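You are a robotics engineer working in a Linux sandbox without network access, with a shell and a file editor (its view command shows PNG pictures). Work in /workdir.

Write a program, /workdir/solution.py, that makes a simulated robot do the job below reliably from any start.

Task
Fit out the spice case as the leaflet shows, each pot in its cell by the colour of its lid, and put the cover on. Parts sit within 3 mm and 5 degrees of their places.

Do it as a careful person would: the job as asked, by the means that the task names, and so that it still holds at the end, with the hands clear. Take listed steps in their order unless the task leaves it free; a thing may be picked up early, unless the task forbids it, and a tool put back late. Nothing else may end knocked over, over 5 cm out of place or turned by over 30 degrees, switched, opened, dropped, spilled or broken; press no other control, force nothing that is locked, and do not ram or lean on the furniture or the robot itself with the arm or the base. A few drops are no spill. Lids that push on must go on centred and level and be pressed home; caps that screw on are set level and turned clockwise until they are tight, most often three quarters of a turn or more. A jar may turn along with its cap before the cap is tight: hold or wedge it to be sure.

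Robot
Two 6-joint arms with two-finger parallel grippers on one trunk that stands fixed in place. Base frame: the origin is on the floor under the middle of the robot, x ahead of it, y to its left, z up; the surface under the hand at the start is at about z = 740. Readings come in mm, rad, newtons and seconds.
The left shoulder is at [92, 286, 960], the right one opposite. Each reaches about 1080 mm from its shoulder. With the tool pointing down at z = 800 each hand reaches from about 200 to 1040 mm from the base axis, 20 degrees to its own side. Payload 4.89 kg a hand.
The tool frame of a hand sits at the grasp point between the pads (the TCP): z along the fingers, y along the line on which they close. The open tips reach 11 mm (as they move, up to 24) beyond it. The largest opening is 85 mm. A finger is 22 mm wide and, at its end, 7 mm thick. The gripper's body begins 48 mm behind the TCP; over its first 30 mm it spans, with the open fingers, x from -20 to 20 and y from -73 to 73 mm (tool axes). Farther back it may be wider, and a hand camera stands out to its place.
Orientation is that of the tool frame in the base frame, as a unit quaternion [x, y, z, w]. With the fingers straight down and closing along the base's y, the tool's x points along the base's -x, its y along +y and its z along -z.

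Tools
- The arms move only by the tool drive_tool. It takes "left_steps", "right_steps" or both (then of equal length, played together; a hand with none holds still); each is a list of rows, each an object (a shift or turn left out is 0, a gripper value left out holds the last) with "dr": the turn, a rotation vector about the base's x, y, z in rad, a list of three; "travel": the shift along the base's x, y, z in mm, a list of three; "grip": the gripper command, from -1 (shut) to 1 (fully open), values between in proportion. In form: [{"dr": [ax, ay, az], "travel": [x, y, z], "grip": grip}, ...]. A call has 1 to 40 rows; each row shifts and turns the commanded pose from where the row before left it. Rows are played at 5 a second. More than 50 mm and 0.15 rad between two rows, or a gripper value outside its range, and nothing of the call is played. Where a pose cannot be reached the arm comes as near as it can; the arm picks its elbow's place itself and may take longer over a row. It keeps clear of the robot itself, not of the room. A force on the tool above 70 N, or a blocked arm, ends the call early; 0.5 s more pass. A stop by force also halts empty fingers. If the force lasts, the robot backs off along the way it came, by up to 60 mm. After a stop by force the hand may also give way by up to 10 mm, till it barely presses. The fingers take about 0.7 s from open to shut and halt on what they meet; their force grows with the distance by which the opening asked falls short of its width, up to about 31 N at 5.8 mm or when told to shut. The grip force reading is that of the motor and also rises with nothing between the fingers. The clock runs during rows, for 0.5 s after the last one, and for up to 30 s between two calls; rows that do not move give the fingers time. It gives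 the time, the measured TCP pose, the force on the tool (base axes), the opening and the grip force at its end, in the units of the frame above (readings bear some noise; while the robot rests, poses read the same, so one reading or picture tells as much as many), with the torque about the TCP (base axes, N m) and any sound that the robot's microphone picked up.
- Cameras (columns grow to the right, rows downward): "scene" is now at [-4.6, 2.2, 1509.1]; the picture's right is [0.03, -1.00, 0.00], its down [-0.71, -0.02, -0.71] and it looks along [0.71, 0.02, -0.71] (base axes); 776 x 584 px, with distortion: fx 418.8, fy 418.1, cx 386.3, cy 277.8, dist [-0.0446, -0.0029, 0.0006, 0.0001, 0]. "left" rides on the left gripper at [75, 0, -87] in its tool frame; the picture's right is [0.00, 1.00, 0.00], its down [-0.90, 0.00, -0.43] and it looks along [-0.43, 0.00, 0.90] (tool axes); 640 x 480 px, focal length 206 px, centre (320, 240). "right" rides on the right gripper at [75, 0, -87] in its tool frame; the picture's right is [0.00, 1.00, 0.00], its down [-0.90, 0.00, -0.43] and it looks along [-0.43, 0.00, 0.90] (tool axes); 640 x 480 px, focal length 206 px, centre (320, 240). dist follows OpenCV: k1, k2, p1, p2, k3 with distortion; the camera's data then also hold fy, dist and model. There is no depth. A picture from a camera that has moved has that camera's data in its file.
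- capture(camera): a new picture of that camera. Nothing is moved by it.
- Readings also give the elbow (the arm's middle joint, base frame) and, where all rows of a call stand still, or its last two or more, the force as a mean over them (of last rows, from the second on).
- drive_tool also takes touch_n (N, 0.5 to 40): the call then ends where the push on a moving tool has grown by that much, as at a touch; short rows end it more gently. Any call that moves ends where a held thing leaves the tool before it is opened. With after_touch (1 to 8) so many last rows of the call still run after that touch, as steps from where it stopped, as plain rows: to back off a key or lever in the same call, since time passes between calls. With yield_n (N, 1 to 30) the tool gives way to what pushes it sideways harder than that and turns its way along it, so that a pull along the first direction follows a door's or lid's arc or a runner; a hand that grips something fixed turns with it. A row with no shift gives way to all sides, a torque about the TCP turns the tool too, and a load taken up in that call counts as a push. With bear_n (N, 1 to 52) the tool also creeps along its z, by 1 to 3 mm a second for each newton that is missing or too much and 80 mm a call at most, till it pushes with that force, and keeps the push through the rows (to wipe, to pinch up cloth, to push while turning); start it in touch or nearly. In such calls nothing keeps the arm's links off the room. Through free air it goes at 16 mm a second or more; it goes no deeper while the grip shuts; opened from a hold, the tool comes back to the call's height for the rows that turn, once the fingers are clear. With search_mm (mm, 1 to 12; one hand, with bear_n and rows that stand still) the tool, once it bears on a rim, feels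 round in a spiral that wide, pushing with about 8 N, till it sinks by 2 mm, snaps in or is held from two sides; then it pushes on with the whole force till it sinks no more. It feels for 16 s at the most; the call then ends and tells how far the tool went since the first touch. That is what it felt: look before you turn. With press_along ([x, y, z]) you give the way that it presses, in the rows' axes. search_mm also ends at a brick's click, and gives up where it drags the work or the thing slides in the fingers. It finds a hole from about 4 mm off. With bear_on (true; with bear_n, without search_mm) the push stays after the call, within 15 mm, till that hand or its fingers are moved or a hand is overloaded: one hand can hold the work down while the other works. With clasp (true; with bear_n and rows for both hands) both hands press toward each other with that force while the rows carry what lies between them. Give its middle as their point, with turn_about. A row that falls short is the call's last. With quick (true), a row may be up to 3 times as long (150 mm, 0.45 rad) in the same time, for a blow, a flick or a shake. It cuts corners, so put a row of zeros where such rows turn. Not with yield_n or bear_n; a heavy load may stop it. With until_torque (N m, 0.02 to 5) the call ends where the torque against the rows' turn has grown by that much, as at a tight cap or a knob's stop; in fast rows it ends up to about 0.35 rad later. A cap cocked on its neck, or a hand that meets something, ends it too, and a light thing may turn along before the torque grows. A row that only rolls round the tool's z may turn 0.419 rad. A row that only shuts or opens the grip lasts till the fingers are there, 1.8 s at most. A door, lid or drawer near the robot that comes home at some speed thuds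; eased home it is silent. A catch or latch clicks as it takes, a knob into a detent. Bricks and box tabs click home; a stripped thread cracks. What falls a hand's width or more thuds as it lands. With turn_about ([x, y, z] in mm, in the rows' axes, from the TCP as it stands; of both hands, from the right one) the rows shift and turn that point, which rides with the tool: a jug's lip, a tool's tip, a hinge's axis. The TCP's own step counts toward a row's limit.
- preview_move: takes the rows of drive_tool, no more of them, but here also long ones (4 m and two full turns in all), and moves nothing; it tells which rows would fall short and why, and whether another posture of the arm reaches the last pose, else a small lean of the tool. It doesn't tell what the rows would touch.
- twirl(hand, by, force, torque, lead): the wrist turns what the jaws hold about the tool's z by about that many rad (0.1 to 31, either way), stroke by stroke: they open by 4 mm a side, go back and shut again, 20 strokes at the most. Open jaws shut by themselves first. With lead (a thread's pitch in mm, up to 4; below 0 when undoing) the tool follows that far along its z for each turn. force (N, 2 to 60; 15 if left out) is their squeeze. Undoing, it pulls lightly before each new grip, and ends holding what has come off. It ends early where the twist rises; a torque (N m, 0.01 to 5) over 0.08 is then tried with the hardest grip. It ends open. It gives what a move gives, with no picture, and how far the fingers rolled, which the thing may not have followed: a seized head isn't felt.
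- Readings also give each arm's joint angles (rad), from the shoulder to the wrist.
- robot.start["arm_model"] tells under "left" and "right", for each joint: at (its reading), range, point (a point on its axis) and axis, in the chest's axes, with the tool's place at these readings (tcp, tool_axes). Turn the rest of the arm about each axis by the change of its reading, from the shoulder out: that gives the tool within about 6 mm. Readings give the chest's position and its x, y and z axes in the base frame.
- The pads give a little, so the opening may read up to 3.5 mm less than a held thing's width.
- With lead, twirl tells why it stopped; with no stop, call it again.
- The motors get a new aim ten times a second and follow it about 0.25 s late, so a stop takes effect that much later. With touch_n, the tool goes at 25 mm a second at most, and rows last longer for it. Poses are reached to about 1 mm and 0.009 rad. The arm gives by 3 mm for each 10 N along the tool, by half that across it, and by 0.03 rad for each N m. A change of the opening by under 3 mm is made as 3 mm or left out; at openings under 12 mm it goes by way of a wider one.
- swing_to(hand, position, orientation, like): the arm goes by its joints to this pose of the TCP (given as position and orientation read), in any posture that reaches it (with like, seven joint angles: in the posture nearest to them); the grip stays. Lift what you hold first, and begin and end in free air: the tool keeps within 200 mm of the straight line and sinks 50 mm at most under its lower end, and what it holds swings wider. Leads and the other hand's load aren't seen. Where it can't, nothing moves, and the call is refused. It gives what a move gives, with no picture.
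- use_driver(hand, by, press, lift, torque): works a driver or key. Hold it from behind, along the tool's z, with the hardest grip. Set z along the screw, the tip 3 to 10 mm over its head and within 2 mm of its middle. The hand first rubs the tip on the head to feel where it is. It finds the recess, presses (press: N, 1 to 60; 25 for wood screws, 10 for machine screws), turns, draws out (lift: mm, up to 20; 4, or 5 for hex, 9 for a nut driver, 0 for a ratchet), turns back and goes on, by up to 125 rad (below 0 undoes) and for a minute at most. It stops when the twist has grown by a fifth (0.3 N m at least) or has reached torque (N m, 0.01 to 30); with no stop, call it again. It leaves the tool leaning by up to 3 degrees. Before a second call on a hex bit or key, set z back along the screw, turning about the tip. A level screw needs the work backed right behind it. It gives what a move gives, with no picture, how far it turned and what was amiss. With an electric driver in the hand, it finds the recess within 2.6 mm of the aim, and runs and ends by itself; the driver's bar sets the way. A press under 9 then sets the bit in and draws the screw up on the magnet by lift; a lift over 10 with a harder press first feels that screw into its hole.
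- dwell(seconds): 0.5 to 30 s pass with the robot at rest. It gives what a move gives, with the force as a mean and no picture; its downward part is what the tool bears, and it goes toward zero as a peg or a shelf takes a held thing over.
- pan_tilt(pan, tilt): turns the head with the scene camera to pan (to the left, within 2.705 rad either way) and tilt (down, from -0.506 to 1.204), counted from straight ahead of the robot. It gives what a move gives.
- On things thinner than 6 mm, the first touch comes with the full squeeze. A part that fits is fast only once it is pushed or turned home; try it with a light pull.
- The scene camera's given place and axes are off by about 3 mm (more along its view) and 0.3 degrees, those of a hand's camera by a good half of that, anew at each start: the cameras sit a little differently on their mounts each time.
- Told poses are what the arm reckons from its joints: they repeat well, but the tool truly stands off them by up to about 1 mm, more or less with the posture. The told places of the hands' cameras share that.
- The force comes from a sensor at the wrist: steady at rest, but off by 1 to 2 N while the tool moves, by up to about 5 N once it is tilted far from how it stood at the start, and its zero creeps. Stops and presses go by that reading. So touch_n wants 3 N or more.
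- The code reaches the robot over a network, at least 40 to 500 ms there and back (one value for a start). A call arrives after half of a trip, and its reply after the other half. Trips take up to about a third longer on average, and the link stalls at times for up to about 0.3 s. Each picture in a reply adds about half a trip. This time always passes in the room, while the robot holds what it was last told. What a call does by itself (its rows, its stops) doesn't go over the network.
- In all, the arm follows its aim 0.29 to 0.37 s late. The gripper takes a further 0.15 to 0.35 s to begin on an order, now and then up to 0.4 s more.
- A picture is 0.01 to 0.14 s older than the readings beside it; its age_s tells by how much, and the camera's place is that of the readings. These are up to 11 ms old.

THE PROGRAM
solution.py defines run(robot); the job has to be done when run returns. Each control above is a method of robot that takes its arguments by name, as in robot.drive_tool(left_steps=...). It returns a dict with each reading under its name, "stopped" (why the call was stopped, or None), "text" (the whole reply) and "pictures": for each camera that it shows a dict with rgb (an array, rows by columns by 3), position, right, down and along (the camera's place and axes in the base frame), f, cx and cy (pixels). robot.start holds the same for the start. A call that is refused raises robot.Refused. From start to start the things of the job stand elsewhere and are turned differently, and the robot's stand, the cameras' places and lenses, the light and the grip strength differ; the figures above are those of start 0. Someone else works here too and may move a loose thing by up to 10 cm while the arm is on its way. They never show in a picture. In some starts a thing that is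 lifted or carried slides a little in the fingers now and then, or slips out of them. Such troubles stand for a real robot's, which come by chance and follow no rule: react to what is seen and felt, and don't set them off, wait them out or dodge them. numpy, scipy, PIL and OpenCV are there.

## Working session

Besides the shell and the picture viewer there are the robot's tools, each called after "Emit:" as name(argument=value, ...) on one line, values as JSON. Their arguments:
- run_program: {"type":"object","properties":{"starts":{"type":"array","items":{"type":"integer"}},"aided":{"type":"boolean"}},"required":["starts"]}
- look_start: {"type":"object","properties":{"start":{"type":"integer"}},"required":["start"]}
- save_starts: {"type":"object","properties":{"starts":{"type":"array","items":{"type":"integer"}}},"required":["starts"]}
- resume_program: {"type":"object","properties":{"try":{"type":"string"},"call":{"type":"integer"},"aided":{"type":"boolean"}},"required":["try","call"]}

Start 0 reads:
clock: 0.0
left_position: [626.0, 416.3, 995.2]
left_orientation: [0.001, 1.0, 0.0, 0.001]
left_wrist_force: [0.0, 0.0, 0.0]
left_moment: [0.0, 0.0, 0.0]
left_grip_width: 85.3
left_grip_force: 0.0
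left_joint angles: [-0.232, 0.197, 0.0, 1.738, 1.936, 1.571, -0.234]
left_elbow: [143.1, 432.1, 1377.0]
right_position: [682.9, -249.5, 1014.8]
right_orientation: [0.0, 1.0, 0.001, -0.001]
right_wrist_force: [0.0, 0.0, 0.0]
right_moment: [0.0, 0.0, 0.0]
right_grip_width: 85.3
right_grip_force: 0.0
right_joint angles: [0.058, 0.368, 0.0, 1.459, 1.826, 1.569, 0.058]
right_elbow: [212.0, -404.0, 1356.0]
chest position: [-0.1, 0.0, 960.2]
chest axes: [[1.0, -0.0002, 0.0], [0.0002, 1.0, 0.0], [0.0, 0.0, 1.0]]
head pan, tilt: [0.028, 0.784]
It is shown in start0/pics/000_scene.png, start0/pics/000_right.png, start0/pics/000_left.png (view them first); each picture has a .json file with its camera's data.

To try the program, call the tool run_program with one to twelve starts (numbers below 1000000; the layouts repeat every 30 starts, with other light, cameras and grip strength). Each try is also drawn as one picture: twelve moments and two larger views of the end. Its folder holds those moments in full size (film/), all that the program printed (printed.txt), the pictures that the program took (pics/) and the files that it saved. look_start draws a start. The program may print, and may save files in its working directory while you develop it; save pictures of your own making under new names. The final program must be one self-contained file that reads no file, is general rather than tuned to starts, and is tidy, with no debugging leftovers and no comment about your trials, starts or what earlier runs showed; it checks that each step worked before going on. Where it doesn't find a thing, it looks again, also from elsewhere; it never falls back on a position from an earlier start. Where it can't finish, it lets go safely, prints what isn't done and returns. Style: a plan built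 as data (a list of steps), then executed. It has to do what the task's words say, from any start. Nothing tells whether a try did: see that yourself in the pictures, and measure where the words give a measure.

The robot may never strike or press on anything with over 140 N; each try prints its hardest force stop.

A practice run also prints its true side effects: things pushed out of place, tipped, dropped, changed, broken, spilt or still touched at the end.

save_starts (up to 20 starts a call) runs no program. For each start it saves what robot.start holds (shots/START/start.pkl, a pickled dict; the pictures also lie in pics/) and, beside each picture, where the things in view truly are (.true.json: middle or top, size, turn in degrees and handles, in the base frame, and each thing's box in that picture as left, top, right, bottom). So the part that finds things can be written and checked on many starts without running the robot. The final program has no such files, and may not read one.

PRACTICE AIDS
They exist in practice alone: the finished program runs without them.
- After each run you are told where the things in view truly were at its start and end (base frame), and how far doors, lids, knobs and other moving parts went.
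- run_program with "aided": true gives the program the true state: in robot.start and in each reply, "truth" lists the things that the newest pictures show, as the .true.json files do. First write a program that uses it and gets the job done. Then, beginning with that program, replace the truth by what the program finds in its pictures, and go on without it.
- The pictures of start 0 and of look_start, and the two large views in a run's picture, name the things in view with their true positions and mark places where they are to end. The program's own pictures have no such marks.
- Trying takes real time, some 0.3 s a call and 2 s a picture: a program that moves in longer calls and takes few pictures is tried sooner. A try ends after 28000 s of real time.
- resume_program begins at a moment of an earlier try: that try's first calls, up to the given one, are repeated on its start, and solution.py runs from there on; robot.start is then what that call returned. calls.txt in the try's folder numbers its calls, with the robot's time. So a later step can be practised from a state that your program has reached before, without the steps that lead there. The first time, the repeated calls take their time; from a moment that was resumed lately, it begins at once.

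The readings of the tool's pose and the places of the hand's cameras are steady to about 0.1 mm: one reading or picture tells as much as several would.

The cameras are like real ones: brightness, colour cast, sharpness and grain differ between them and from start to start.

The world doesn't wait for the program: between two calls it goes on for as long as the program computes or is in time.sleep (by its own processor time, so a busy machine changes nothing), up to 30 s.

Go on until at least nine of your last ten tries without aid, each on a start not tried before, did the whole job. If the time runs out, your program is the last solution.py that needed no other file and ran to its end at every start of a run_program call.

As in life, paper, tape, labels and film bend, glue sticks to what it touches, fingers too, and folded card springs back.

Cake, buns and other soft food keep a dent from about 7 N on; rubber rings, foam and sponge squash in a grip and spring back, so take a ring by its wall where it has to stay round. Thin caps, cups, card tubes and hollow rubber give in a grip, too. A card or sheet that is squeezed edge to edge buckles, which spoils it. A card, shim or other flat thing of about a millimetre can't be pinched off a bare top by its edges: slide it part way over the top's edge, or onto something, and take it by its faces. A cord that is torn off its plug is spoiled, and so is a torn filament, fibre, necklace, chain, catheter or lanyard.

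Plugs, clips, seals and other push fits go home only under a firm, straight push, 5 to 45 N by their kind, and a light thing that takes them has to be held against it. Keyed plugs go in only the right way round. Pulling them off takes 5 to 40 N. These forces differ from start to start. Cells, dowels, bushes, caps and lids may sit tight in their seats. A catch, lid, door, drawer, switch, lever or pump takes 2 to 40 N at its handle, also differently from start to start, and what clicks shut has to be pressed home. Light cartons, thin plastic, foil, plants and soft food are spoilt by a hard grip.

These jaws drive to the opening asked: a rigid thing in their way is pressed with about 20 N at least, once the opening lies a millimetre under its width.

```bash
cd /workdir; ls -laR . | head -50; cat start0/pics/*.json; nproc; free -g
```

```text
.:
total 16
drwxr-xr-x  4 agent agent 4096 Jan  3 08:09 .
drwxr-xr-x 22 root  root  4096 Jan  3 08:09 ..
drwxr-xr-x  2 agent agent 4096 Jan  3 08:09 pics
drwxr-xr-x  3 agent agent 4096 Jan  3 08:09 start0

./pics:
total 8
drwxr-xr-x 2 agent agent 4096 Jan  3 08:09 .
drwxr-xr-x 4 agent agent 4096 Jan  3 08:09 ..

./start0:
total 12
drwxr-xr-x 3 agent agent 4096 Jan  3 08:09 .
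drwxr-xr-x 4 agent agent 4096 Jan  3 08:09 ..
drwxr-xr-x 2 agent agent 4096 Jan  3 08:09 pics

./start0/pics:
total 1464
drwxr-xr-x 2 agent agent   4096 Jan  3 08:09 .
drwxr-xr-x 3 agent agent   4096 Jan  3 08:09 ..
-rw-r--r-- 1 agent agent    192 Jan  1  1970 000_left.json
-rw-r--r-- 1 agent agent 476443 Jan  1  1970 000_left.png
-rw-r--r-- 1 agent agent    193 Jan  1  1970 000_right.json
-rw-r--r-- 1 agent agent 407757 Jan  1  1970 000_right.png
-rw-r--r-- 1 agent agent    271 Jan  1  1970 000_scene.json
-rw-r--r-- 1 agent agent 586575 Jan  1  1970 000_scene.png
{"position": [551.4, 417.2, 1081.2], "right": [0.0019, 1.0, -0.0002], "down": [0.9014, -0.0016, 0.433], "along": [0.433, -0.001, -0.9014], "f": 206.3, "cx": 320.0, "cy": 240.0, "age_s": 0.036}{"position": [608.2, -249.3, 1102.6], "right": [0.0008, 1.0, 0.0011], "down": [0.9027, -0.0012, 0.4302], "along": [0.4302, 0.0007, -0.9027], "f": 206.3, "cx": 320.0, "cy": 240.0, "age_s": 0.05}{"position": [-4.6, 2.2, 1509.1], "right": [0.0273, -0.9996, 0.0], "down": [-0.7058, -0.0193, -0.7082], "along": [0.7079, 0.0193, -0.706], "f": 418.8, "cx": 386.3, "cy": 277.8, "fy": 418.1, "dist": [-0.0446, -0.0029, 0.0006, 0.0001, 0], "model": "radial", "age_s": 0.041}2
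               total        used        free      shared  buff/cache   available
Mem:               3           0           3           0           0           3
Swap:              0           0           0
```

View /workdir/start0/pics/000_scene.png

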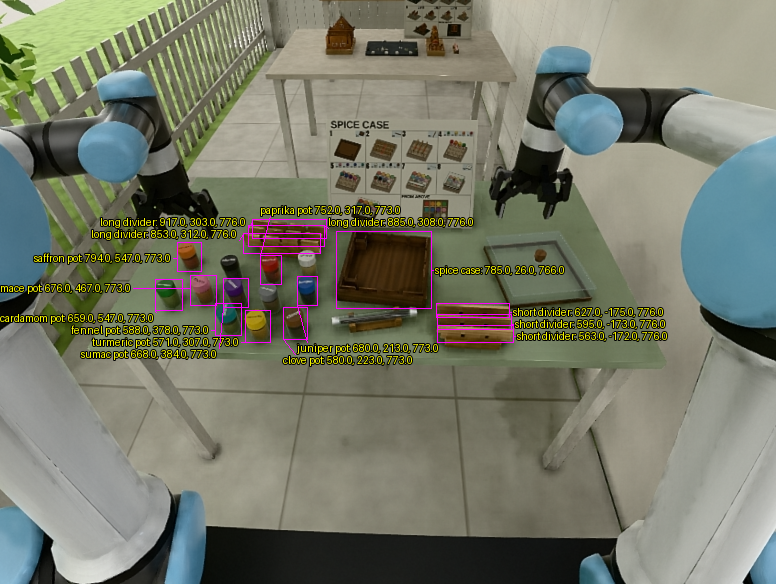

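View /workdir/start0/pics/000_right.png

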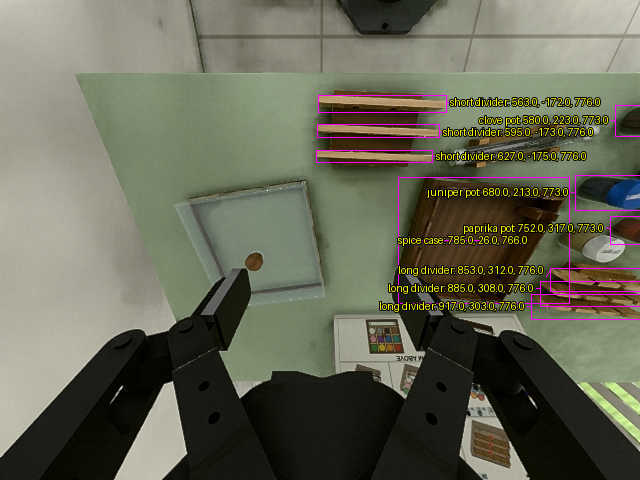

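View /workdir/start0/pics/000_left.png

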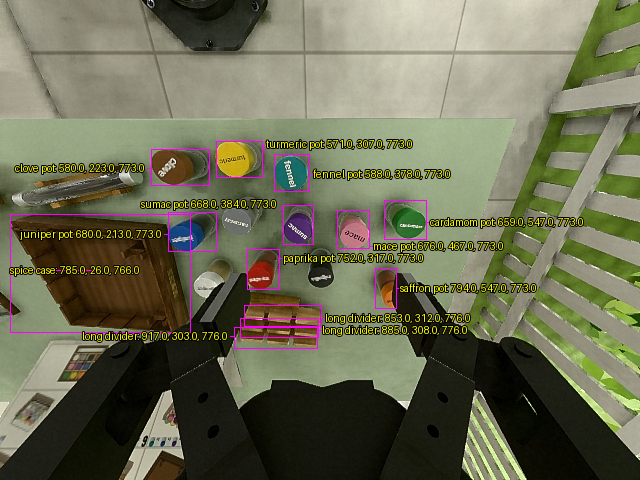

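Emit:
save_starts(starts=[0,1,2,3,4,5,6,7,8,9,10,11,12,13,14,15,16,17,18,19])

```text
shots/0: start.pkl, pics/000_scene.true.json, pics/000_right.true.json, pics/000_left.true.json
shots/1: start.pkl, pics/000_scene.true.json, pics/000_right.true.json, pics/000_left.true.json
shots/2: start.pkl, pics/000_scene.true.json, pics/000_right.true.json, pics/000_left.true.json
shots/3: start.pkl, pics/000_scene.true.json, pics/000_right.true.json, pics/000_left.true.json
shots/4: start.pkl, pics/000_scene.true.json, pics/000_right.true.json, pics/000_left.true.json
shots/5: start.pkl, pics/000_scene.true.json, pics/000_right.true.json, pics/000_left.true.json
shots/6: start.pkl, pics/000_scene.true.json, pics/000_right.true.json, pics/000_left.true.json
shots/7: start.pkl, pics/000_scene.true.json, pics/000_right.true.json, pics/000_left.true.json
shots/8: start.pkl, pics/000_scene.true.json, pics/000_right.true.json, pics/000_left.true.json
shots/9: start.pkl, pics/000_scene.true.json, pics/000_right.true.json, pics/000_left.true.json
shots/10: start.pkl, pics/000_scene.true.json, pics/000_right.true.json, pics/000_left.true.json
shots/11: start.pkl, pics/000_scene.true.json, pics/000_right.true.json, pics/000_left.true.json
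shots/12: start.pkl, pics/000_scene.true.json, pics/000_right.true.json, pics/000_left.true.json
shots/13: start.pkl, pics/000_scene.true.json, pics/000_right.true.json, pics/000_left.true.json
shots/14: start.pkl, pics/000_scene.true.json, pics/000_right.true.json, pics/000_left.true.json
shots/15: start.pkl, pics/000_scene.true.json, pics/000_right.true.json, pics/000_left.true.json
shots/16: start.pkl, pics/000_scene.true.json, pics/000_right.true.json, pics/000_left.true.json
shots/17: start.pkl, pics/000_scene.true.json, pics/000_right.true.json, pics/000_left.true.json
shots/18: start.pkl, pics/000_scene.true.json, pics/000_right.true.json, pics/000_left.true.json
shots/19: start.pkl, pics/000_scene.true.json, pics/000_right.true.json, pics/000_left.true.json
```

```bash
cd /workdir; ls -R shots | head -40; cat shots/0/pics/*scene*.true.json; python3 -c "
import cv2, scipy, numpy, sys; print(cv2.__version__, scipy.__version__, numpy.__version__, sys.version)"; pip list 2>/dev/null
```

```text
shots:
0
1
10
11
12
13
14
15
16
17
18
19
2
3
4
5
6
7
8
9

shots/0:
pics
start.pkl

shots/0/pics:
000_left.json
000_left.png
000_left.true.json
000_right.json
000_right.png
000_right.true.json
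000_scene.json
000_scene.png
000_scene.true.json

shots/1:
pics
start.pkl
{"time_s": 0.0, "things": [{"name": "spice case", "centre": [785.0, 26.0, 766.0], "size": [228.0, 217.0, 52.0], "yaw": 175.0, "tilt": 0, "foot_top_z": [740.0, 792.0], "box": [336, 231, 431, 308]}, {"name": "long divider", "centre": [853.0, 312.0, 776.0], "size": [211.0, 8.0, 36.0], "yaw": -98.0, "tilt": 0, "foot_top_z": [758.0, 794.0], "box": [243, 233, 320, 253]}, {"name": "long divider", "centre": [885.0, 308.0, 776.0], "size": [211.0, 8.0, 36.0], "yaw": -98.0, "tilt": 0, "foot_top_z": [758.0, 794.0], "box": [248, 225, 324, 246]}, {"name": "long divider", "centre": [917.0, 303.0, 776.0], "size": [211.0, 8.0, 36.0], "yaw": -98.0, "tilt": 0, "foot_top_z": [758.0, 794.0], "box": [252, 219, 326, 238]}, {"name": "short divider", "centre": [563.0, -172.0, 776.0], "size": [162.0, 8.0, 36.0], "yaw": -92.0, "tilt": 0, "foot_top_z": [758.0, 794.0], "box": [437, 325, 513, 342]}, {"name": "short divider", "centre": [595.0, -173.0, 776.0], "size": [162.0, 8.0, 36.0], "yaw": -92.0, "tilt": 0, "foot_top_z": [758.0, 794.0], "box": [437, 314, 511, 329]}, {"name": "short divider", "centre": [627.0, -175.0, 776.0], "size": [162.0, 8.0, 36.0], "yaw": -92.0, "tilt": 0, "foot_top_z": [758.0, 794.0], "box": [436, 303, 509, 317]}, {"name": "paprika pot", "centre": [752.0, 317.0, 773.0], "size": [42.0, 42.0, 66.0], "yaw": 96.0, "tilt": 0, "foot_top_z": [740.0, 806.0], "box": [260, 255, 281, 284]}, {"name": "saffron pot", "centre": [794.0, 547.0, 773.0], "size": [42.0, 42.0, 66.0], "yaw": 108.0, "tilt": 0, "foot_top_z": [740.0, 806.0], "box": [177, 242, 201, 271]}, {"name": "turmeric pot", "centre": [571.0, 307.0, 773.0], "size": [42.0, 42.0, 66.0], "yaw": -81.0, "tilt": 0, "foot_top_z": [740.0, 806.0], "box": [245, 310,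 270, 342]}, {"name": "cardamom pot", "centre": [659.0, 547.0, 773.0], "size": [42.0, 42.0, 66.0], "yaw": 85.0, "tilt": 0, "foot_top_z": [740.0, 806.0], "box": [155, 279, 182, 310]}, {"name": "fennel pot", "centre": [588.0, 378.0, 773.0], "size": [42.0, 42.0, 66.0], "yaw": 11.0, "tilt": 0, "foot_top_z": [740.0, 806.0], "box": [215, 303, 241, 335]}, {"name": "juniper pot", "centre": [680.0, 213.0, 773.0], "size": [42.0, 42.0, 66.0], "yaw": -81.0, "tilt": 0, "foot_top_z": [740.0, 806.0], "box": [297, 276, 317, 305]}, {"name": "sumac pot", "centre": [668.0, 384.0, 773.0], "size": [42.0, 42.0, 66.0], "yaw": -132.0, "tilt": 0, "foot_top_z": [740.0, 806.0], "box": [223, 278, 248, 307]}, {"name": "mace pot", "centre": [676.0, 467.0, 773.0], "size": [42.0, 42.0, 66.0], "yaw": -115.0, "tilt": 0, "foot_top_z": [740.0, 806.0], "box": [190, 275, 216, 305]}, {"name": "clove pot", "centre": [580.0, 223.0, 773.0], "size": [42.0, 42.0, 66.0], "yaw": -53.0, "tilt": 0, "foot_top_z": [740.0, 806.0], "box": [283, 307, 307, 339]}]}4.12.0 1.16.1 2.3.5 3.13.15 (main, Aug  5 2026, 12:25:43) [GCC 15.3.0]
```

```bash
cd /workdir; cat > show.py <<'E'
import json,sys
for s in map(int,sys.argv[1:]):
    seen={}
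    for c in ('scene','left','right'):
        d=json.load(open(f'shots/{s}/pics/000_{c}.true.json'))
        for t in d['things']:
            seen[(t['name'],tuple(t.get('centre',[])))]=t
    print('start',s, [k for k in d if k!='things'])
    for t in seen.values(): print('  ',{k:v for k,v in t.items() if k not in('box',)})
E
python3 show.py 0 1 2 3; python3 -c "
import pickle
d=pickle.load(open('shots/0/start.pkl','rb'))
for k,v in d.items():
    if k!='pictures': print(k,v)
for k,v in d['pictures'].items(): print(k,{a:(b if a!='rgb' else (b.shape,b.dtype)) for a,b in v.items()})
"
python3 -c "
from PIL import Image
for g in range(5):
    W=Image.new('RGB',(1552,1168))
    for i in range(4):
        W.paste(Image.open(f'shots/{g*4+i}/pics/000_scene.png'),((i%2)*776,(i//2)*584))
    W.save(f'/tmp/m{g}.png')
im=Image.open('shots/0/pics/000_scene.png').crop((140,100,620,370)).resize((1920,1080),Image.LANCZOS).save('/tmp/a.png')
"
```

```text
start 0 ['time_s']
   {'name': 'spice case', 'centre': [785.0, 26.0, 766.0], 'size': [228.0, 217.0, 52.0], 'yaw': 175.0, 'tilt': 0, 'foot_top_z': [740.0, 792.0]}
   {'name': 'long divider', 'centre': [853.0, 312.0, 776.0], 'size': [211.0, 8.0, 36.0], 'yaw': -98.0, 'tilt': 0, 'foot_top_z': [758.0, 794.0]}
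   {'name': 'long divider', 'centre': [885.0, 308.0, 776.0], 'size': [211.0, 8.0, 36.0], 'yaw': -98.0, 'tilt': 0, 'foot_top_z': [758.0, 794.0]}
   {'name': 'long divider', 'centre': [917.0, 303.0, 776.0], 'size': [211.0, 8.0, 36.0], 'yaw': -98.0, 'tilt': 0, 'foot_top_z': [758.0, 794.0]}
   {'name': 'short divider', 'centre': [563.0, -172.0, 776.0], 'size': [162.0, 8.0, 36.0], 'yaw': -92.0, 'tilt': 0, 'foot_top_z': [758.0, 794.0]}
   {'name': 'short divider', 'centre': [595.0, -173.0, 776.0], 'size': [162.0, 8.0, 36.0], 'yaw': -92.0, 'tilt': 0, 'foot_top_z': [758.0, 794.0]}
   {'name': 'short divider', 'centre': [627.0, -175.0, 776.0], 'size': [162.0, 8.0, 36.0], 'yaw': -92.0, 'tilt': 0, 'foot_top_z': [758.0, 794.0]}
   {'name': 'paprika pot', 'centre': [752.0, 317.0, 773.0], 'size': [42.0, 42.0, 66.0], 'yaw': 96.0, 'tilt': 0, 'foot_top_z': [740.0, 806.0]}
   {'name': 'saffron pot', 'centre': [794.0, 547.0, 773.0], 'size': [42.0, 42.0, 66.0], 'yaw': 108.0, 'tilt': 0, 'foot_top_z': [740.0, 806.0]}
   {'name': 'turmeric pot', 'centre': [571.0, 307.0, 773.0], 'size': [42.0, 42.0, 66.0], 'yaw': -81.0, 'tilt': 0, 'foot_top_z': [740.0, 806.0]}
   {'name': 'cardamom pot', 'centre': [659.0, 547.0, 773.0], 'size': [42.0, 42.0, 66.0], 'yaw': 85.0, 'tilt': 0, 'foot_top_z': [740.0, 806.0]}
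   {'name': 'fennel pot', 'centre': [588.0, 378.0, 773.0], 'size': [42.0, 42.0, 66.0], 'yaw': 11.0, 'tilt': 0, 'foot_top_z': [740.0, 806.0]}
   {'name': 'juniper pot', 'centre': [680.0, 213.0, 773.0], 'size': [42.0, 42.0, 66.0], 'yaw': -81.0, 'tilt': 0, 'foot_top_z': [740.0, 806.0]}
   {'name': 'sumac pot', 'centre': [668.0, 384.0, 773.0], 'size': [42.0, 42.0, 66.0], 'yaw': -132.0, 'tilt': 0, 'foot_top_z': [740.0, 806.0]}
   {'name': 'mace pot', 'centre': [676.0, 467.0, 773.0], 'size': [42.0, 42.0, 66.0], 'yaw': -115.0, 'tilt': 0, 'foot_top_z': [740.0, 806.0]}
   {'name': 'clove pot', 'centre': [580.0, 223.0, 773.0], 'size': [42.0, 42.0, 66.0], 'yaw': -53.0, 'tilt': 0, 'foot_top_z': [740.0, 806.0]}
start 1 ['time_s']
   {'name': 'spice case', 'centre': [676.0, -155.0, 766.0], 'size': [228.0, 217.0, 52.0], 'yaw': -86.0, 'tilt': 0, 'foot_top_z': [740.0, 792.0]}
   {'name': 'long divider', 'centre': [763.0, 135.0, 776.0], 'size': [211.0, 8.0, 36.0], 'yaw': -86.0, 'tilt': 0, 'foot_top_z': [758.0, 794.0]}
   {'name': 'long divider', 'centre': [795.0, 138.0, 776.0], 'size': [211.0, 8.0, 36.0], 'yaw': -86.0, 'tilt': 0, 'foot_top_z': [758.0, 794.0]}
   {'name': 'long divider', 'centre': [827.0, 140.0, 776.0], 'size': [211.0, 8.0, 36.0], 'yaw': -86.0, 'tilt': 0, 'foot_top_z': [758.0, 794.0]}
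   {'name': 'short divider', 'centre': [470.0, -468.0, 776.0], 'size': [162.0, 8.0, 36.0], 'yaw': -87.0, 'tilt': 0, 'foot_top_z': [758.0, 794.0]}
   {'name': 'short divider', 'centre': [502.0, -466.0, 776.0], 'size': [162.0, 8.0, 36.0], 'yaw': -87.0, 'tilt': 0, 'foot_top_z': [758.0, 794.0]}
   {'name': 'short divider', 'centre': [534.0, -464.0, 776.0], 'size': [162.0, 8.0, 36.0], 'yaw': -87.0, 'tilt': 0, 'foot_top_z': [758.0, 794.0]}
   {'name': 'paprika pot', 'centre': [696.0, 149.0, 773.0], 'size': [42.0, 42.0, 66.0], 'yaw': 82.0, 'tilt': 0, 'foot_top_z': [740.0, 806.0]}
   {'name': 'saffron pot', 'centre': [631.0, 351.0, 773.0], 'size': [42.0, 42.0, 66.0], 'yaw': -150.0, 'tilt': 0, 'foot_top_z': [740.0, 806.0]}
   {'name': 'turmeric pot', 'centre': [469.0, 120.0, 773.0], 'size': [42.0, 42.0, 66.0], 'yaw': -114.0, 'tilt': 0, 'foot_top_z': [740.0, 806.0]}
   {'name': 'cardamom pot', 'centre': [455.0, 282.0, 773.0], 'size': [42.0, 42.0, 66.0], 'yaw': 2.0, 'tilt': 0, 'foot_top_z': [740.0, 806.0]}
   {'name': 'fennel pot', 'centre': [463.0, 195.0, 773.0], 'size': [42.0, 42.0, 66.0], 'yaw': -86.0, 'tilt': 0, 'foot_top_z': [740.0, 806.0]}
   {'name': 'juniper pot', 'centre': [537.0, 17.0, 773.0], 'size': [42.0, 42.0, 66.0], 'yaw': -179.0, 'tilt': 0, 'foot_top_z': [740.0, 806.0]}
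   {'name': 'sumac pot', 'centre': [558.0, 198.0, 773.0], 'size': [42.0, 42.0, 66.0], 'yaw': -98.0, 'tilt': 0, 'foot_top_z': [740.0, 806.0]}
   {'name': 'mace pot', 'centre': [533.0, 310.0, 773.0], 'size': [42.0, 42.0, 66.0], 'yaw': -129.0, 'tilt': 0, 'foot_top_z': [740.0, 806.0]}
   {'name': 'clove pot', 'centre': [446.0, 12.0, 773.0], 'size': [42.0, 42.0, 66.0], 'yaw': 15.0, 'tilt': 0, 'foot_top_z': [740.0, 806.0]}
start 2 ['time_s']
   {'name': 'spice case', 'centre': [634.0, -86.0, 766.0], 'size': [228.0, 217.0, 52.0], 'yaw': 159.0, 'tilt': 0, 'foot_top_z': [740.0, 792.0]}
   {'name': 'long divider', 'centre': [699.0, 190.0, 776.0], 'size': [211.0, 8.0, 36.0], 'yaw': -72.0, 'tilt': 0, 'foot_top_z': [758.0, 794.0]}
   {'name': 'long divider', 'centre': [729.0, 200.0, 776.0], 'size': [211.0, 8.0, 36.0], 'yaw': -72.0, 'tilt': 0, 'foot_top_z': [758.0, 794.0]}
   {'name': 'long divider', 'centre': [759.0, 210.0, 776.0], 'size': [211.0, 8.0, 36.0], 'yaw': -72.0, 'tilt': 0, 'foot_top_z': [758.0, 794.0]}
   {'name': 'short divider', 'centre': [433.0, -311.0, 776.0], 'size': [162.0, 8.0, 36.0], 'yaw': -112.0, 'tilt': 0, 'foot_top_z': [758.0, 794.0]}
   {'name': 'short divider', 'centre': [463.0, -324.0, 776.0], 'size': [162.0, 8.0, 36.0], 'yaw': -112.0, 'tilt': 0, 'foot_top_z': [758.0, 794.0]}
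   {'name': 'short divider', 'centre': [493.0, -336.0, 776.0], 'size': [162.0, 8.0, 36.0], 'yaw': -112.0, 'tilt': 0, 'foot_top_z': [758.0, 794.0]}
   {'name': 'paprika pot', 'centre': [605.0, 211.0, 773.0], 'size': [42.0, 42.0, 66.0], 'yaw': -177.0, 'tilt': 0, 'foot_top_z': [740.0, 806.0]}
   {'name': 'saffron pot', 'centre': [731.0, 457.0, 773.0], 'size': [42.0, 42.0, 66.0], 'yaw': 40.0, 'tilt': 0, 'foot_top_z': [740.0, 806.0]}
   {'name': 'turmeric pot', 'centre': [445.0, 234.0, 773.0], 'size': [42.0, 42.0, 66.0], 'yaw': -122.0, 'tilt': 0, 'foot_top_z': [740.0, 806.0]}
   {'name': 'cardamom pot', 'centre': [609.0, 426.0, 773.0], 'size': [42.0, 42.0, 66.0], 'yaw': -73.0, 'tilt': 0, 'foot_top_z': [740.0, 806.0]}
   {'name': 'fennel pot', 'centre': [419.0, 337.0, 773.0], 'size': [42.0, 42.0, 66.0], 'yaw': 21.0, 'tilt': 0, 'foot_top_z': [740.0, 806.0]}
   {'name': 'juniper pot', 'centre': [510.0, 113.0, 773.0], 'size': [42.0, 42.0, 66.0], 'yaw': -104.0, 'tilt': 0, 'foot_top_z': [740.0, 806.0]}
   {'name': 'sumac pot', 'centre': [520.0, 285.0, 773.0], 'size': [42.0, 42.0, 66.0], 'yaw': -90.0, 'tilt': 0, 'foot_top_z': [740.0, 806.0]}
   {'name': 'mace pot', 'centre': [515.0, 349.0, 773.0], 'size': [42.0, 42.0, 66.0], 'yaw': -107.0, 'tilt': 0, 'foot_top_z': [740.0, 806.0]}
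   {'name': 'clove pot', 'centre': [429.0, 141.0, 773.0], 'size': [42.0, 42.0, 66.0], 'yaw': -119.0, 'tilt': 0, 'foot_top_z': [740.0, 806.0]}
start 3 ['time_s']
   {'name': 'spice case', 'centre': [779.0, -140.0, 766.0], 'size': [228.0, 217.0, 52.0], 'yaw': -100.0, 'tilt': 0, 'foot_top_z': [740.0, 792.0]}
   {'name': 'long divider', 'centre': [855.0, 158.0, 776.0], 'size': [211.0, 8.0, 36.0], 'yaw': -102.0, 'tilt': 0, 'foot_top_z': [758.0, 794.0]}
   {'name': 'long divider', 'centre': [886.0, 151.0, 776.0], 'size': [211.0, 8.0, 36.0], 'yaw': -102.0, 'tilt': 0, 'foot_top_z': [758.0, 794.0]}
   {'name': 'long divider', 'centre': [917.0, 144.0, 776.0], 'size': [211.0, 8.0, 36.0], 'yaw': -102.0, 'tilt': 0, 'foot_top_z': [758.0, 794.0]}
   {'name': 'short divider', 'centre': [566.0, -410.0, 776.0], 'size': [162.0, 8.0, 36.0], 'yaw': -93.0, 'tilt': 0, 'foot_top_z': [758.0, 794.0]}
   {'name': 'short divider', 'centre': [598.0, -412.0, 776.0], 'size': [162.0, 8.0, 36.0], 'yaw': -93.0, 'tilt': 0, 'foot_top_z': [758.0, 794.0]}
   {'name': 'short divider', 'centre': [630.0, -414.0, 776.0], 'size': [162.0, 8.0, 36.0], 'yaw': -93.0, 'tilt': 0, 'foot_top_z': [758.0, 794.0]}
   {'name': 'paprika pot', 'centre': [788.0, 142.0, 773.0], 'size': [42.0, 42.0, 66.0], 'yaw': -171.0, 'tilt': 0, 'foot_top_z': [740.0, 806.0]}
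   {'name': 'saffron pot', 'centre': [940.0, 339.0, 773.0], 'size': [42.0, 42.0, 66.0], 'yaw': -129.0, 'tilt': 0, 'foot_top_z': [740.0, 806.0]}
   {'name': 'turmeric pot', 'centre': [568.0, 147.0, 773.0], 'size': [42.0, 42.0, 66.0], 'yaw': -91.0, 'tilt': 0, 'foot_top_z': [740.0, 806.0]}
   {'name': 'cardamom pot', 'centre': [631.0, 337.0, 773.0], 'size': [42.0, 42.0, 66.0], 'yaw': -170.0, 'tilt': 0, 'foot_top_z': [740.0, 806.0]}
   {'name': 'fennel pot', 'centre': [605.0, 227.0, 773.0], 'size': [42.0, 42.0, 66.0], 'yaw': 76.0, 'tilt': 0, 'foot_top_z': [740.0, 806.0]}
   {'name': 'juniper pot', 'centre': [690.0, 78.0, 773.0], 'size': [42.0, 42.0, 66.0], 'yaw': -102.0, 'tilt': 0, 'foot_top_z': [740.0, 806.0]}
   {'name': 'sumac pot', 'centre': [680.0, 265.0, 773.0], 'size': [42.0, 42.0, 66.0], 'yaw': -92.0, 'tilt': 0, 'foot_top_z': [740.0, 806.0]}
   {'name': 'mace pot', 'centre': [763.0, 365.0, 773.0], 'size': [42.0, 42.0, 66.0], 'yaw': -146.0, 'tilt': 0, 'foot_top_z': [740.0, 806.0]}
   {'name': 'clove pot', 'centre': [598.0, 64.0, 773.0], 'size': [42.0, 42.0, 66.0], 'yaw': -67.0, 'tilt': 0, 'foot_top_z': [740.0, 806.0]}
stopped None
text clock: 0.0
left_position: [626.0, 416.3, 995.2]
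left_orientation: [0.001, 1.0, 0.0, 0.001]
left_wrist_force: [0.0, 0.0, 0.0]
left_moment: [0.0, 0.0, 0.0]
left_grip_width: 85.3
left_grip_force: 0.0
left_joint angles: [-0.232, 0.197, 0.0, 1.738, 1.936, 1.571, -0.234]
left_elbow: [143.1, 432.1, 1377.0]
right_position: [682.9, -249.5, 1014.8]
right_orientation: [0.0, 1.0, 0.001, -0.001]
right_wrist_force: [0.0, 0.0, 0.0]
right_moment: [0.0, 0.0, 0.0]
right_grip_width: 85.3
right_grip_force: 0.0
right_joint angles: [0.058, 0.368, 0.0, 1.459, 1.826, 1.569, 0.058]
right_elbow: [212.0, -404.0, 1356.0]
chest position: [-0.1, 0.0, 960.2]
chest axes: [[1.0, -0.0002, 0.0], [0.0002, 1.0, 0.0], [0.0, 0.0, 1.0]]
head pan, tilt: [0.028, 0.784]
clock 0.0
left_position [626.0, 416.3, 995.2]
left_orientation [0.001, 1.0, 0.0, 0.001]
left_wrist_force [0.0, 0.0, 0.0]
left_moment [0.0, 0.0, 0.0]
left_grip_width 85.3
left_grip_force 0.0
left_joint angles [-0.232, 0.197, 0.0, 1.738, 1.936, 1.571, -0.234]
left_elbow [143.1, 432.1, 1377.0]
right_position [682.9, -249.5, 1014.8]
right_orientation [0.0, 1.0, 0.001, -0.001]
right_wrist_force [0.0, 0.0, 0.0]
right_moment [0.0, 0.0, 0.0]
right_grip_width 85.3
right_grip_force 0.0
right_joint angles [0.058, 0.368, 0.0, 1.459, 1.826, 1.569, 0.058]
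right_elbow [212.0, -404.0, 1356.0]
chest position [-0.1, 0.0, 960.2]
chest axes [[1.0, -0.0002, 0.0], [0.0002, 1.0, 0.0], [0.0, 0.0, 1.0]]
head pan, tilt [0.028, 0.784]
arm_model {'left': {'at': [-0.23283, 0.1974, 0.0, 1.73765, 1.93609, 1.57027, -0.23405], 'range': [[-2.96706, 2.96706], [-1.65806, 1.95477], [0.0, 0.0], [0.03491, 2.86234], [-1.15192, 4.76475], [-2.96706, 2.96706], [-3.05433, 3.05433]], 'point': [[60.0, 420.0, 0.0], [91.8, 285.7, 0.0], [91.8, 285.7, 0.0], [142.7, 432.4, 416.7], [499.1, 516.9, 277.1], [528.4, 393.3, 277.1], [625.8, 416.4, 177.2]], 'axis': [[0.0, 0.0, -1.0], [-0.2307, 0.973, 0.0], [0.0, 0.0, 0.0], [-0.2307, 0.973, 0.0], [0.2307, -0.973, 0.0], [0.973, 0.2307, 0.001], [-0.0011, 0.0003, 1.0]], 'slides': [False, False, False, False, False, False, False], 'tcp': [626.0, 416.3, 35.1], 'tool_axes': [[-1.0, 0.0013, -0.0011], [0.0013, 1.0, -0.0003], [0.0011, -0.0003, -1.0]]}, 'right': {'at': [0.05794, 0.36844, 0.0, 1.45892, 1.82544, 1.56975, 0.05812], 'range': [[-2.96706, 2.96706], [-1.65806, 1.95477], [0.0, 0.0], [0.03491, 2.86234], [-1.15192, 4.76475], [-2.96706, 2.96706], [-3.05433, 3.05433]], 'point': [[60.0, -420.0, 0.0], [52.0, -282.2, 0.0], [52.0, -282.2, 0.0], [212.4, -404.2, 396.5], [590.9, -382.2, 297.0], [583.6, -255.4, 297.0], [683.2, -249.5, 196.9]], 'axis': [[0.0, 0.0, 1.0], [-0.0579, 0.9983, 0.0], [0.0, 0.0, 0.0], [-0.0579, 0.9983, 0.0], [0.0579, -0.9983, 0.0], [-0.9983, -0.0579, 0.0018], [-0.0019, 0.001, -1.0]], 'slides': [False, False, False, False, False, False, False], 'tcp': [682.9, -249.4, 54.8], 'tool_axes': [[-1.0, 0.0001, 0.0019], [0.0001, 1.0, 0.001], [-0.0019, 0.001, -1.0]]}}
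scene {'position': array([  -4.6,    2.2, 1509.1]), 'right': array([ 0.0273, -0.9996,  0.    ]), 'down': array([-0.7058, -0.0193, -0.7082]), 'along': array([ 0.7079,  0.0193, -0.706 ]), 'f': 418.8, 'cx': 386.3, 'cy': 277.8, 'fy': 418.1, 'dist': array([-0.0446, -0.0029,  0.0006,  0.0001,  0.    ]), 'model': 'radial', 'age_s': 0.041, 'rgb': ((584, 776, 3), dtype('uint8'))}
right {'position': array([ 608.2, -249.3, 1102.6]), 'right': array([8.0e-04, 1.0e+00, 1.1e-03]), 'down': array([ 0.9027, -0.0012,  0.4302]), 'along': array([ 4.302e-01,  7.000e-04, -9.027e-01]), 'f': 206.3, 'cx': 320.0, 'cy': 240.0, 'age_s': 0.05, 'rgb': ((480, 640, 3), dtype('uint8'))}
left {'position': array([ 551.4,  417.2, 1081.2]), 'right': array([ 1.9e-03,  1.0e+00, -2.0e-04]), 'down': array([ 0.9014, -0.0016,  0.433 ]), 'along': array([ 0.433 , -0.001 , -0.9014]), 'f': 206.3, 'cx': 320.0, 'cy': 240.0, 'age_s': 0.036, 'rgb': ((480, 640, 3), dtype('uint8'))}
```

View /tmp/a.png

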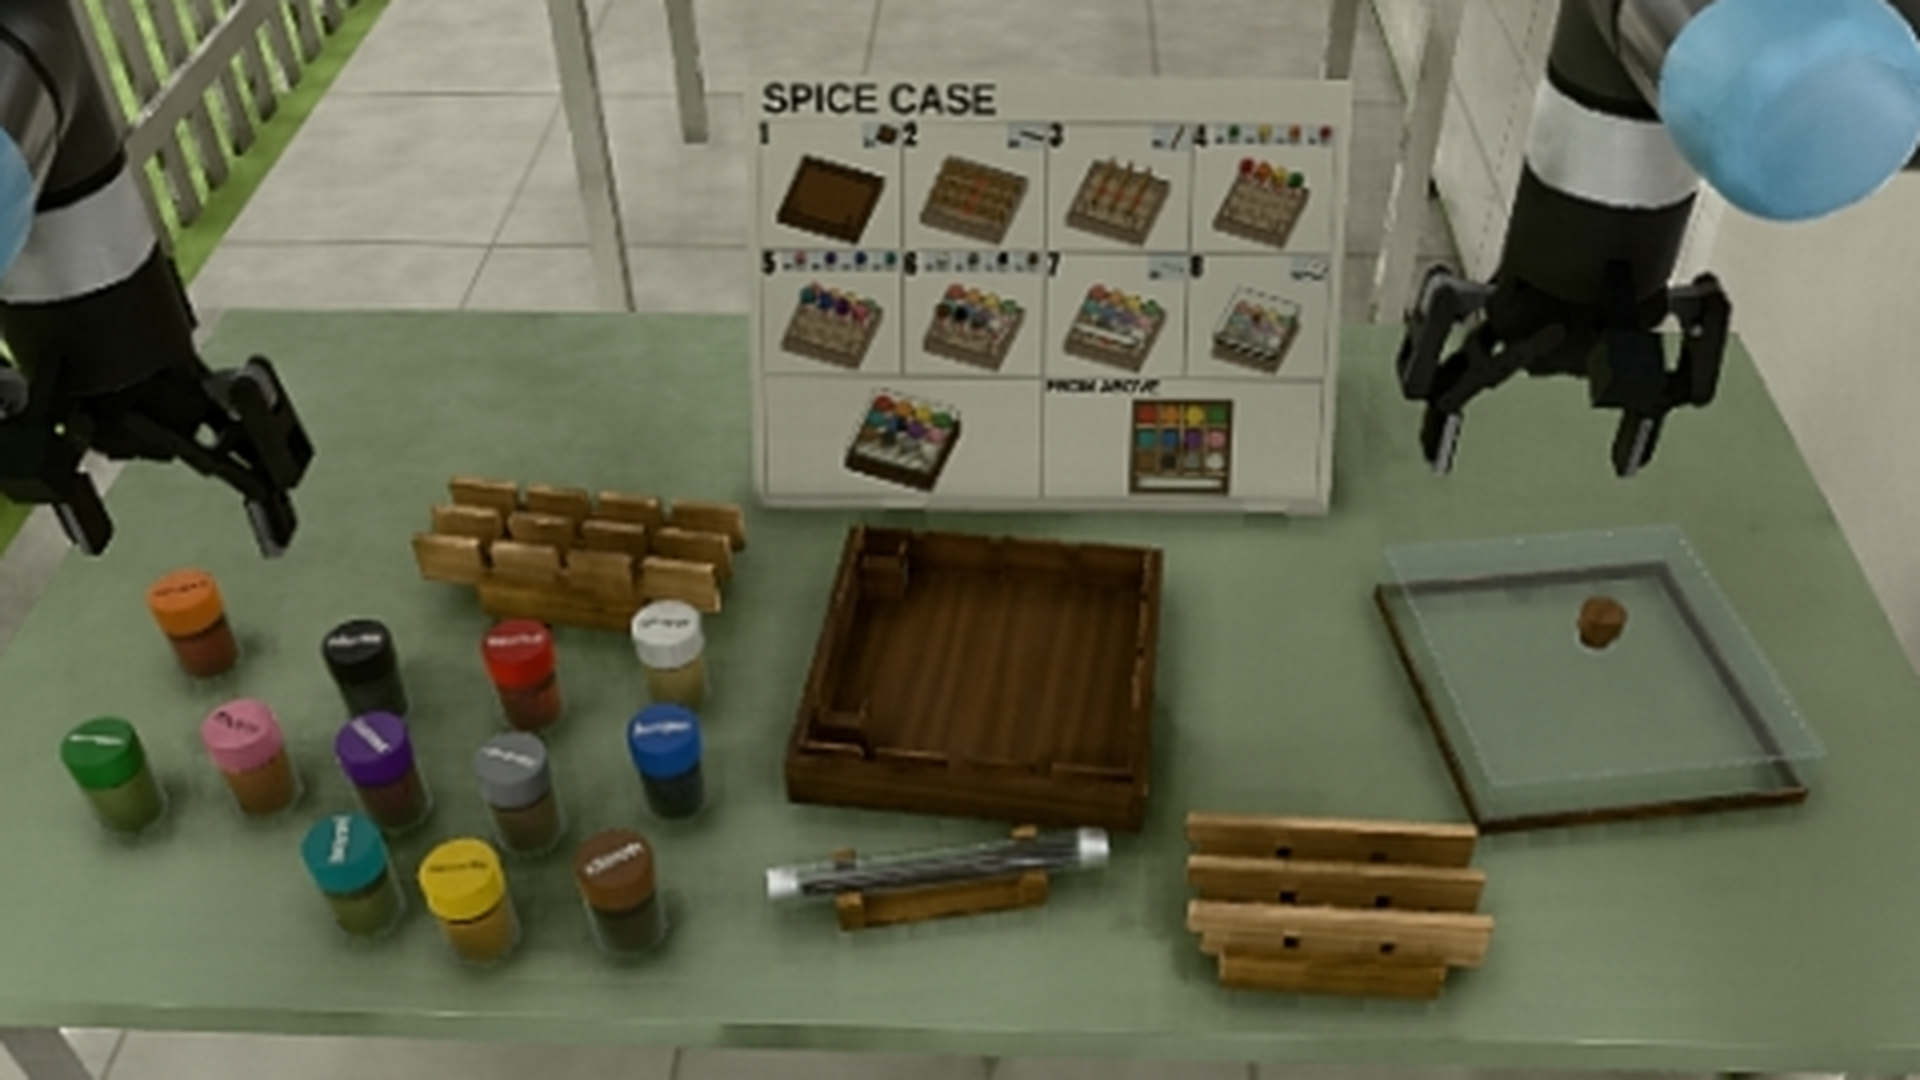

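View /tmp/m0.png

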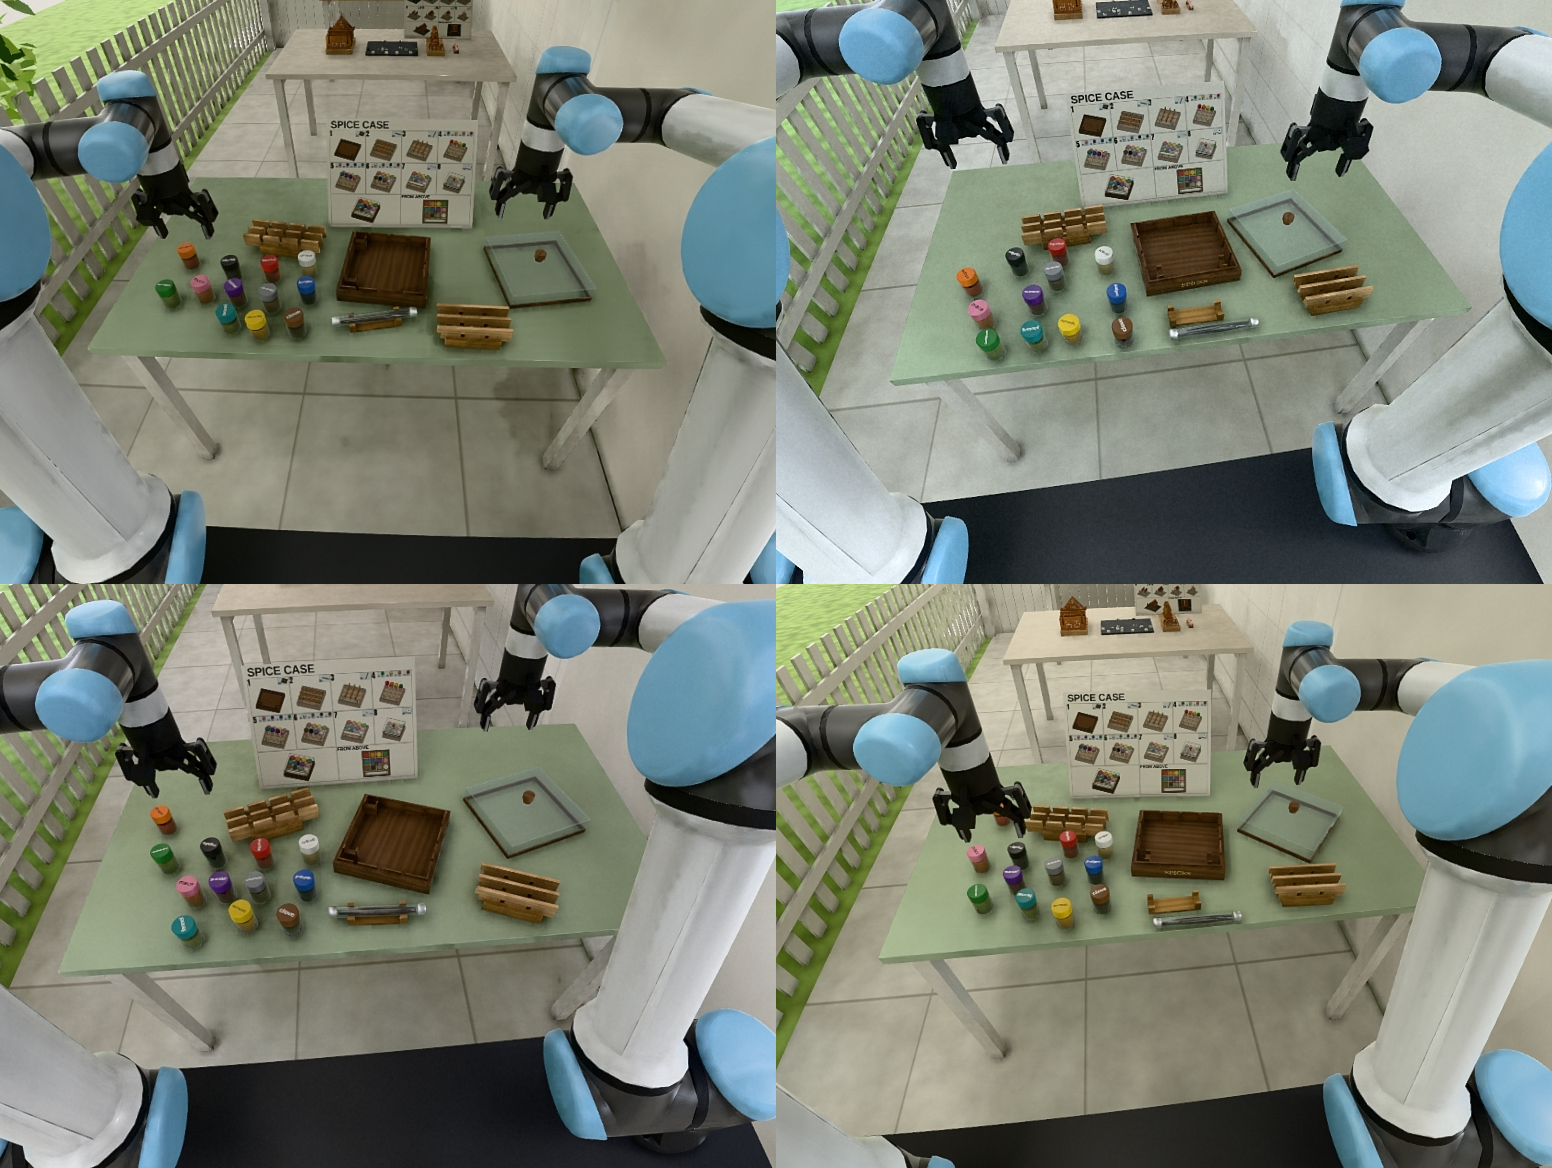

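```bash
cd /workdir; cat > util.py <<'E'
import numpy as np, cv2, pickle, json
def load(s): return pickle.load(open(f'/workdir/shots/{s}/start.pkl','rb'))
def project(c,P):
    P=np.asarray(P,float); d=P-np.asarray(c['position'])
    z=d@np.asarray(c['along']); x=d@np.asarray(c['right'])/z; y=d@np.asarray(c['down'])/z
    if c.get('dist') is not None:
        k1,k2,p1,p2,k3=c['dist']; r=x*x+y*y; k=1+k1*r+k2*r*r+k3*r**3
        x,y=x*k+2*p1*x*y+p2*(r+2*x*x), y*k+p1*(r+2*y*y)+2*p2*x*y
    return np.stack([c['cx']+c['f']*x,c['cy']+c.get('fy',c['f'])*y],-1)
def ortho(c,z,x0,x1,y0,y1,res):
    xs=np.arange(x1,x0,-res); ys=np.arange(y1,y0,-res)
    X,Y=np.meshgrid(xs,ys,indexing='ij')
    uv=project(c,np.stack([X,Y,np.full_like(X,z)],-1)).astype(np.float32)
    return cv2.remap(c['rgb'],uv[...,0],uv[...,1],cv2.INTER_CUBIC)
def truth(s):
    seen={}
    for c in ('scene','left','right'):
        for t in json.load(open(f'/workdir/shots/{s}/pics/000_{c}.true.json'))['things']:
            seen[(t['name'],tuple(t.get('centre',[])))]=t
    return list(seen.values())
def save(p,im): cv2.imwrite(p,im[...,::-1] if im.ndim==3 else im)
def loadpic(p):
    c=json.load(open(p.replace('.png','.json')))
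    c={k:(np.array(v) if isinstance(v,list) else v) for k,v in c.items()}
    c['rgb']=cv2.imread(p)[...,::-1].copy(); return c
E
python3 -c "
from util import *
ims=[]
for s in range(4,20):
    t=truth(s); c=t[0]['centre']; d=load(s)
    print(s,t[0]['name'],c,t[0]['yaw'],t[0]['size'],len(t),d['left_position'],d['right_position'],d['head pan, tilt'],d['pictures']['left']['f'],d['pictures']['right']['f'],d['chest position'])
    ims.append(ortho(d['pictures']['scene'],770.,c[0]-350,c[0]+400,c[1]-550,c[1]+700,2.5))
save('/tmp/a.png',np.vstack([np.hstack(ims[i*4:i*4+4]) for i in range(4)]))
"
```

```text
4 spice case [807.0, -152.0, 766.0] 99.0 [228.0, 217.0, 52.0] 16 [655.7, 201.9, 1002.4] [706.4, -380.1, 1025.5] [-0.077, 0.808] 206.3 206.3 [-0.0, -0.1, 960.0]
5 spice case [848.0, -110.0, 766.0] 22.0 [228.0, 217.0, 52.0] 16 [647.5, 292.7, 987.7] [626.5, -376.4, 1071.9] [-0.084, 0.78] 206.3 206.3 [-0.0, -0.1, 959.9]
6 spice case [823.0, -10.0, 766.0] -89.0 [228.0, 217.0, 52.0] 16 [541.4, 248.8, 989.1] [523.1, -200.0, 1075.4] [0.033, 0.691] 206.3 206.3 [0.0, -0.3, 960.0]
7 spice case [775.0, -60.0, 766.0] -159.0 [228.0, 217.0, 52.0] 16 [570.5, 294.9, 1011.2] [582.6, -190.5, 1076.4] [-0.003, 0.798] 206.3 206.3 [-0.1, -0.0, 960.0]
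8 spice case [823.0, -191.0, 766.0] 87.0 [228.0, 217.0, 52.0] 16 [540.9, 144.9, 1090.8] [601.6, -396.4, 1071.7] [-0.087, 0.792] 206.3 206.3 [-0.0, 0.1, 959.9]
9 spice case [730.0, -77.0, 766.0] -84.0 [228.0, 217.0, 52.0] 16 [542.7, 138.6, 1055.2] [648.4, -326.5, 1087.5] [-0.173, 0.841] 206.3 206.3 [0.1, -0.0, 960.1]
10 spice case [723.0, -142.0, 766.0] -70.0 [228.0, 217.0, 52.0] 16 [537.6, 158.7, 1031.1] [600.0, -347.3, 1089.8] [-0.052, 0.834] 206.3 206.3 [0.0, -0.1, 959.9]
11 spice case [781.0, 2.0, 766.0] 95.0 [228.0, 217.0, 52.0] 16 [619.2, 265.0, 1066.5] [705.1, -316.2, 1027.3] [0.044, 0.82] 206.3 206.3 [-0.0, -0.0, 960.0]
12 spice case [669.0, -181.0, 766.0] 0.0 [228.0, 217.0, 52.0] 16 [550.7, 104.5, 1076.8] [489.4, -387.3, 1076.3] [-0.208, 0.899] 206.3 206.3 [-0.0, 0.1, 960.0]
13 spice case [651.0, -161.0, 766.0] -94.0 [228.0, 217.0, 52.0] 16 [551.1, 101.1, 997.0] [526.8, -325.3, 1070.6] [-0.119, 0.843] 206.3 206.3 [0.1, -0.1, 960.2]
14 spice case [805.0, -73.0, 766.0] -89.0 [228.0, 217.0, 52.0] 16 [712.5, 280.3, 1004.3] [673.7, -360.5, 988.8] [0.023, 0.808] 206.3 206.3 [-0.1, 0.0, 960.0]
15 spice case [716.0, -38.0, 766.0] -84.0 [228.0, 217.0, 52.0] 16 [649.8, 308.2, 1014.2] [664.9, -302.8, 988.1] [0.017, 0.836] 206.3 206.3 [0.1, 0.0, 959.9]
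16 spice case [830.0, 24.0, 766.0] 84.0 [228.0, 217.0, 52.0] 16 [594.7, 286.1, 1064.8] [648.8, -194.3, 985.1] [0.096, 0.773] 206.3 206.3 [-0.3, -0.0, 960.2]
17 spice case [811.0, -165.0, 766.0] -94.0 [228.0, 217.0, 52.0] 16 [663.7, 249.1, 1011.5] [606.4, -364.0, 1083.3] [-0.061, 0.813] 206.3 206.3 [0.1, 0.0, 960.1]
18 spice case [712.0, -72.0, 766.0] -105.0 [228.0, 217.0, 52.0] 16 [599.6, 227.9, 1059.1] [655.2, -327.7, 1048.8] [-0.016, 0.85] 206.3 206.3 [0.1, -0.0, 960.0]
19 spice case [777.0, -140.0, 766.0] -97.0 [228.0, 217.0, 52.0] 16 [698.4, 213.1, 1009.9] [644.2, -318.3, 1006.9] [-0.061, 0.81] 206.3 206.3 [-0.1, 0.1, 959.8]
```

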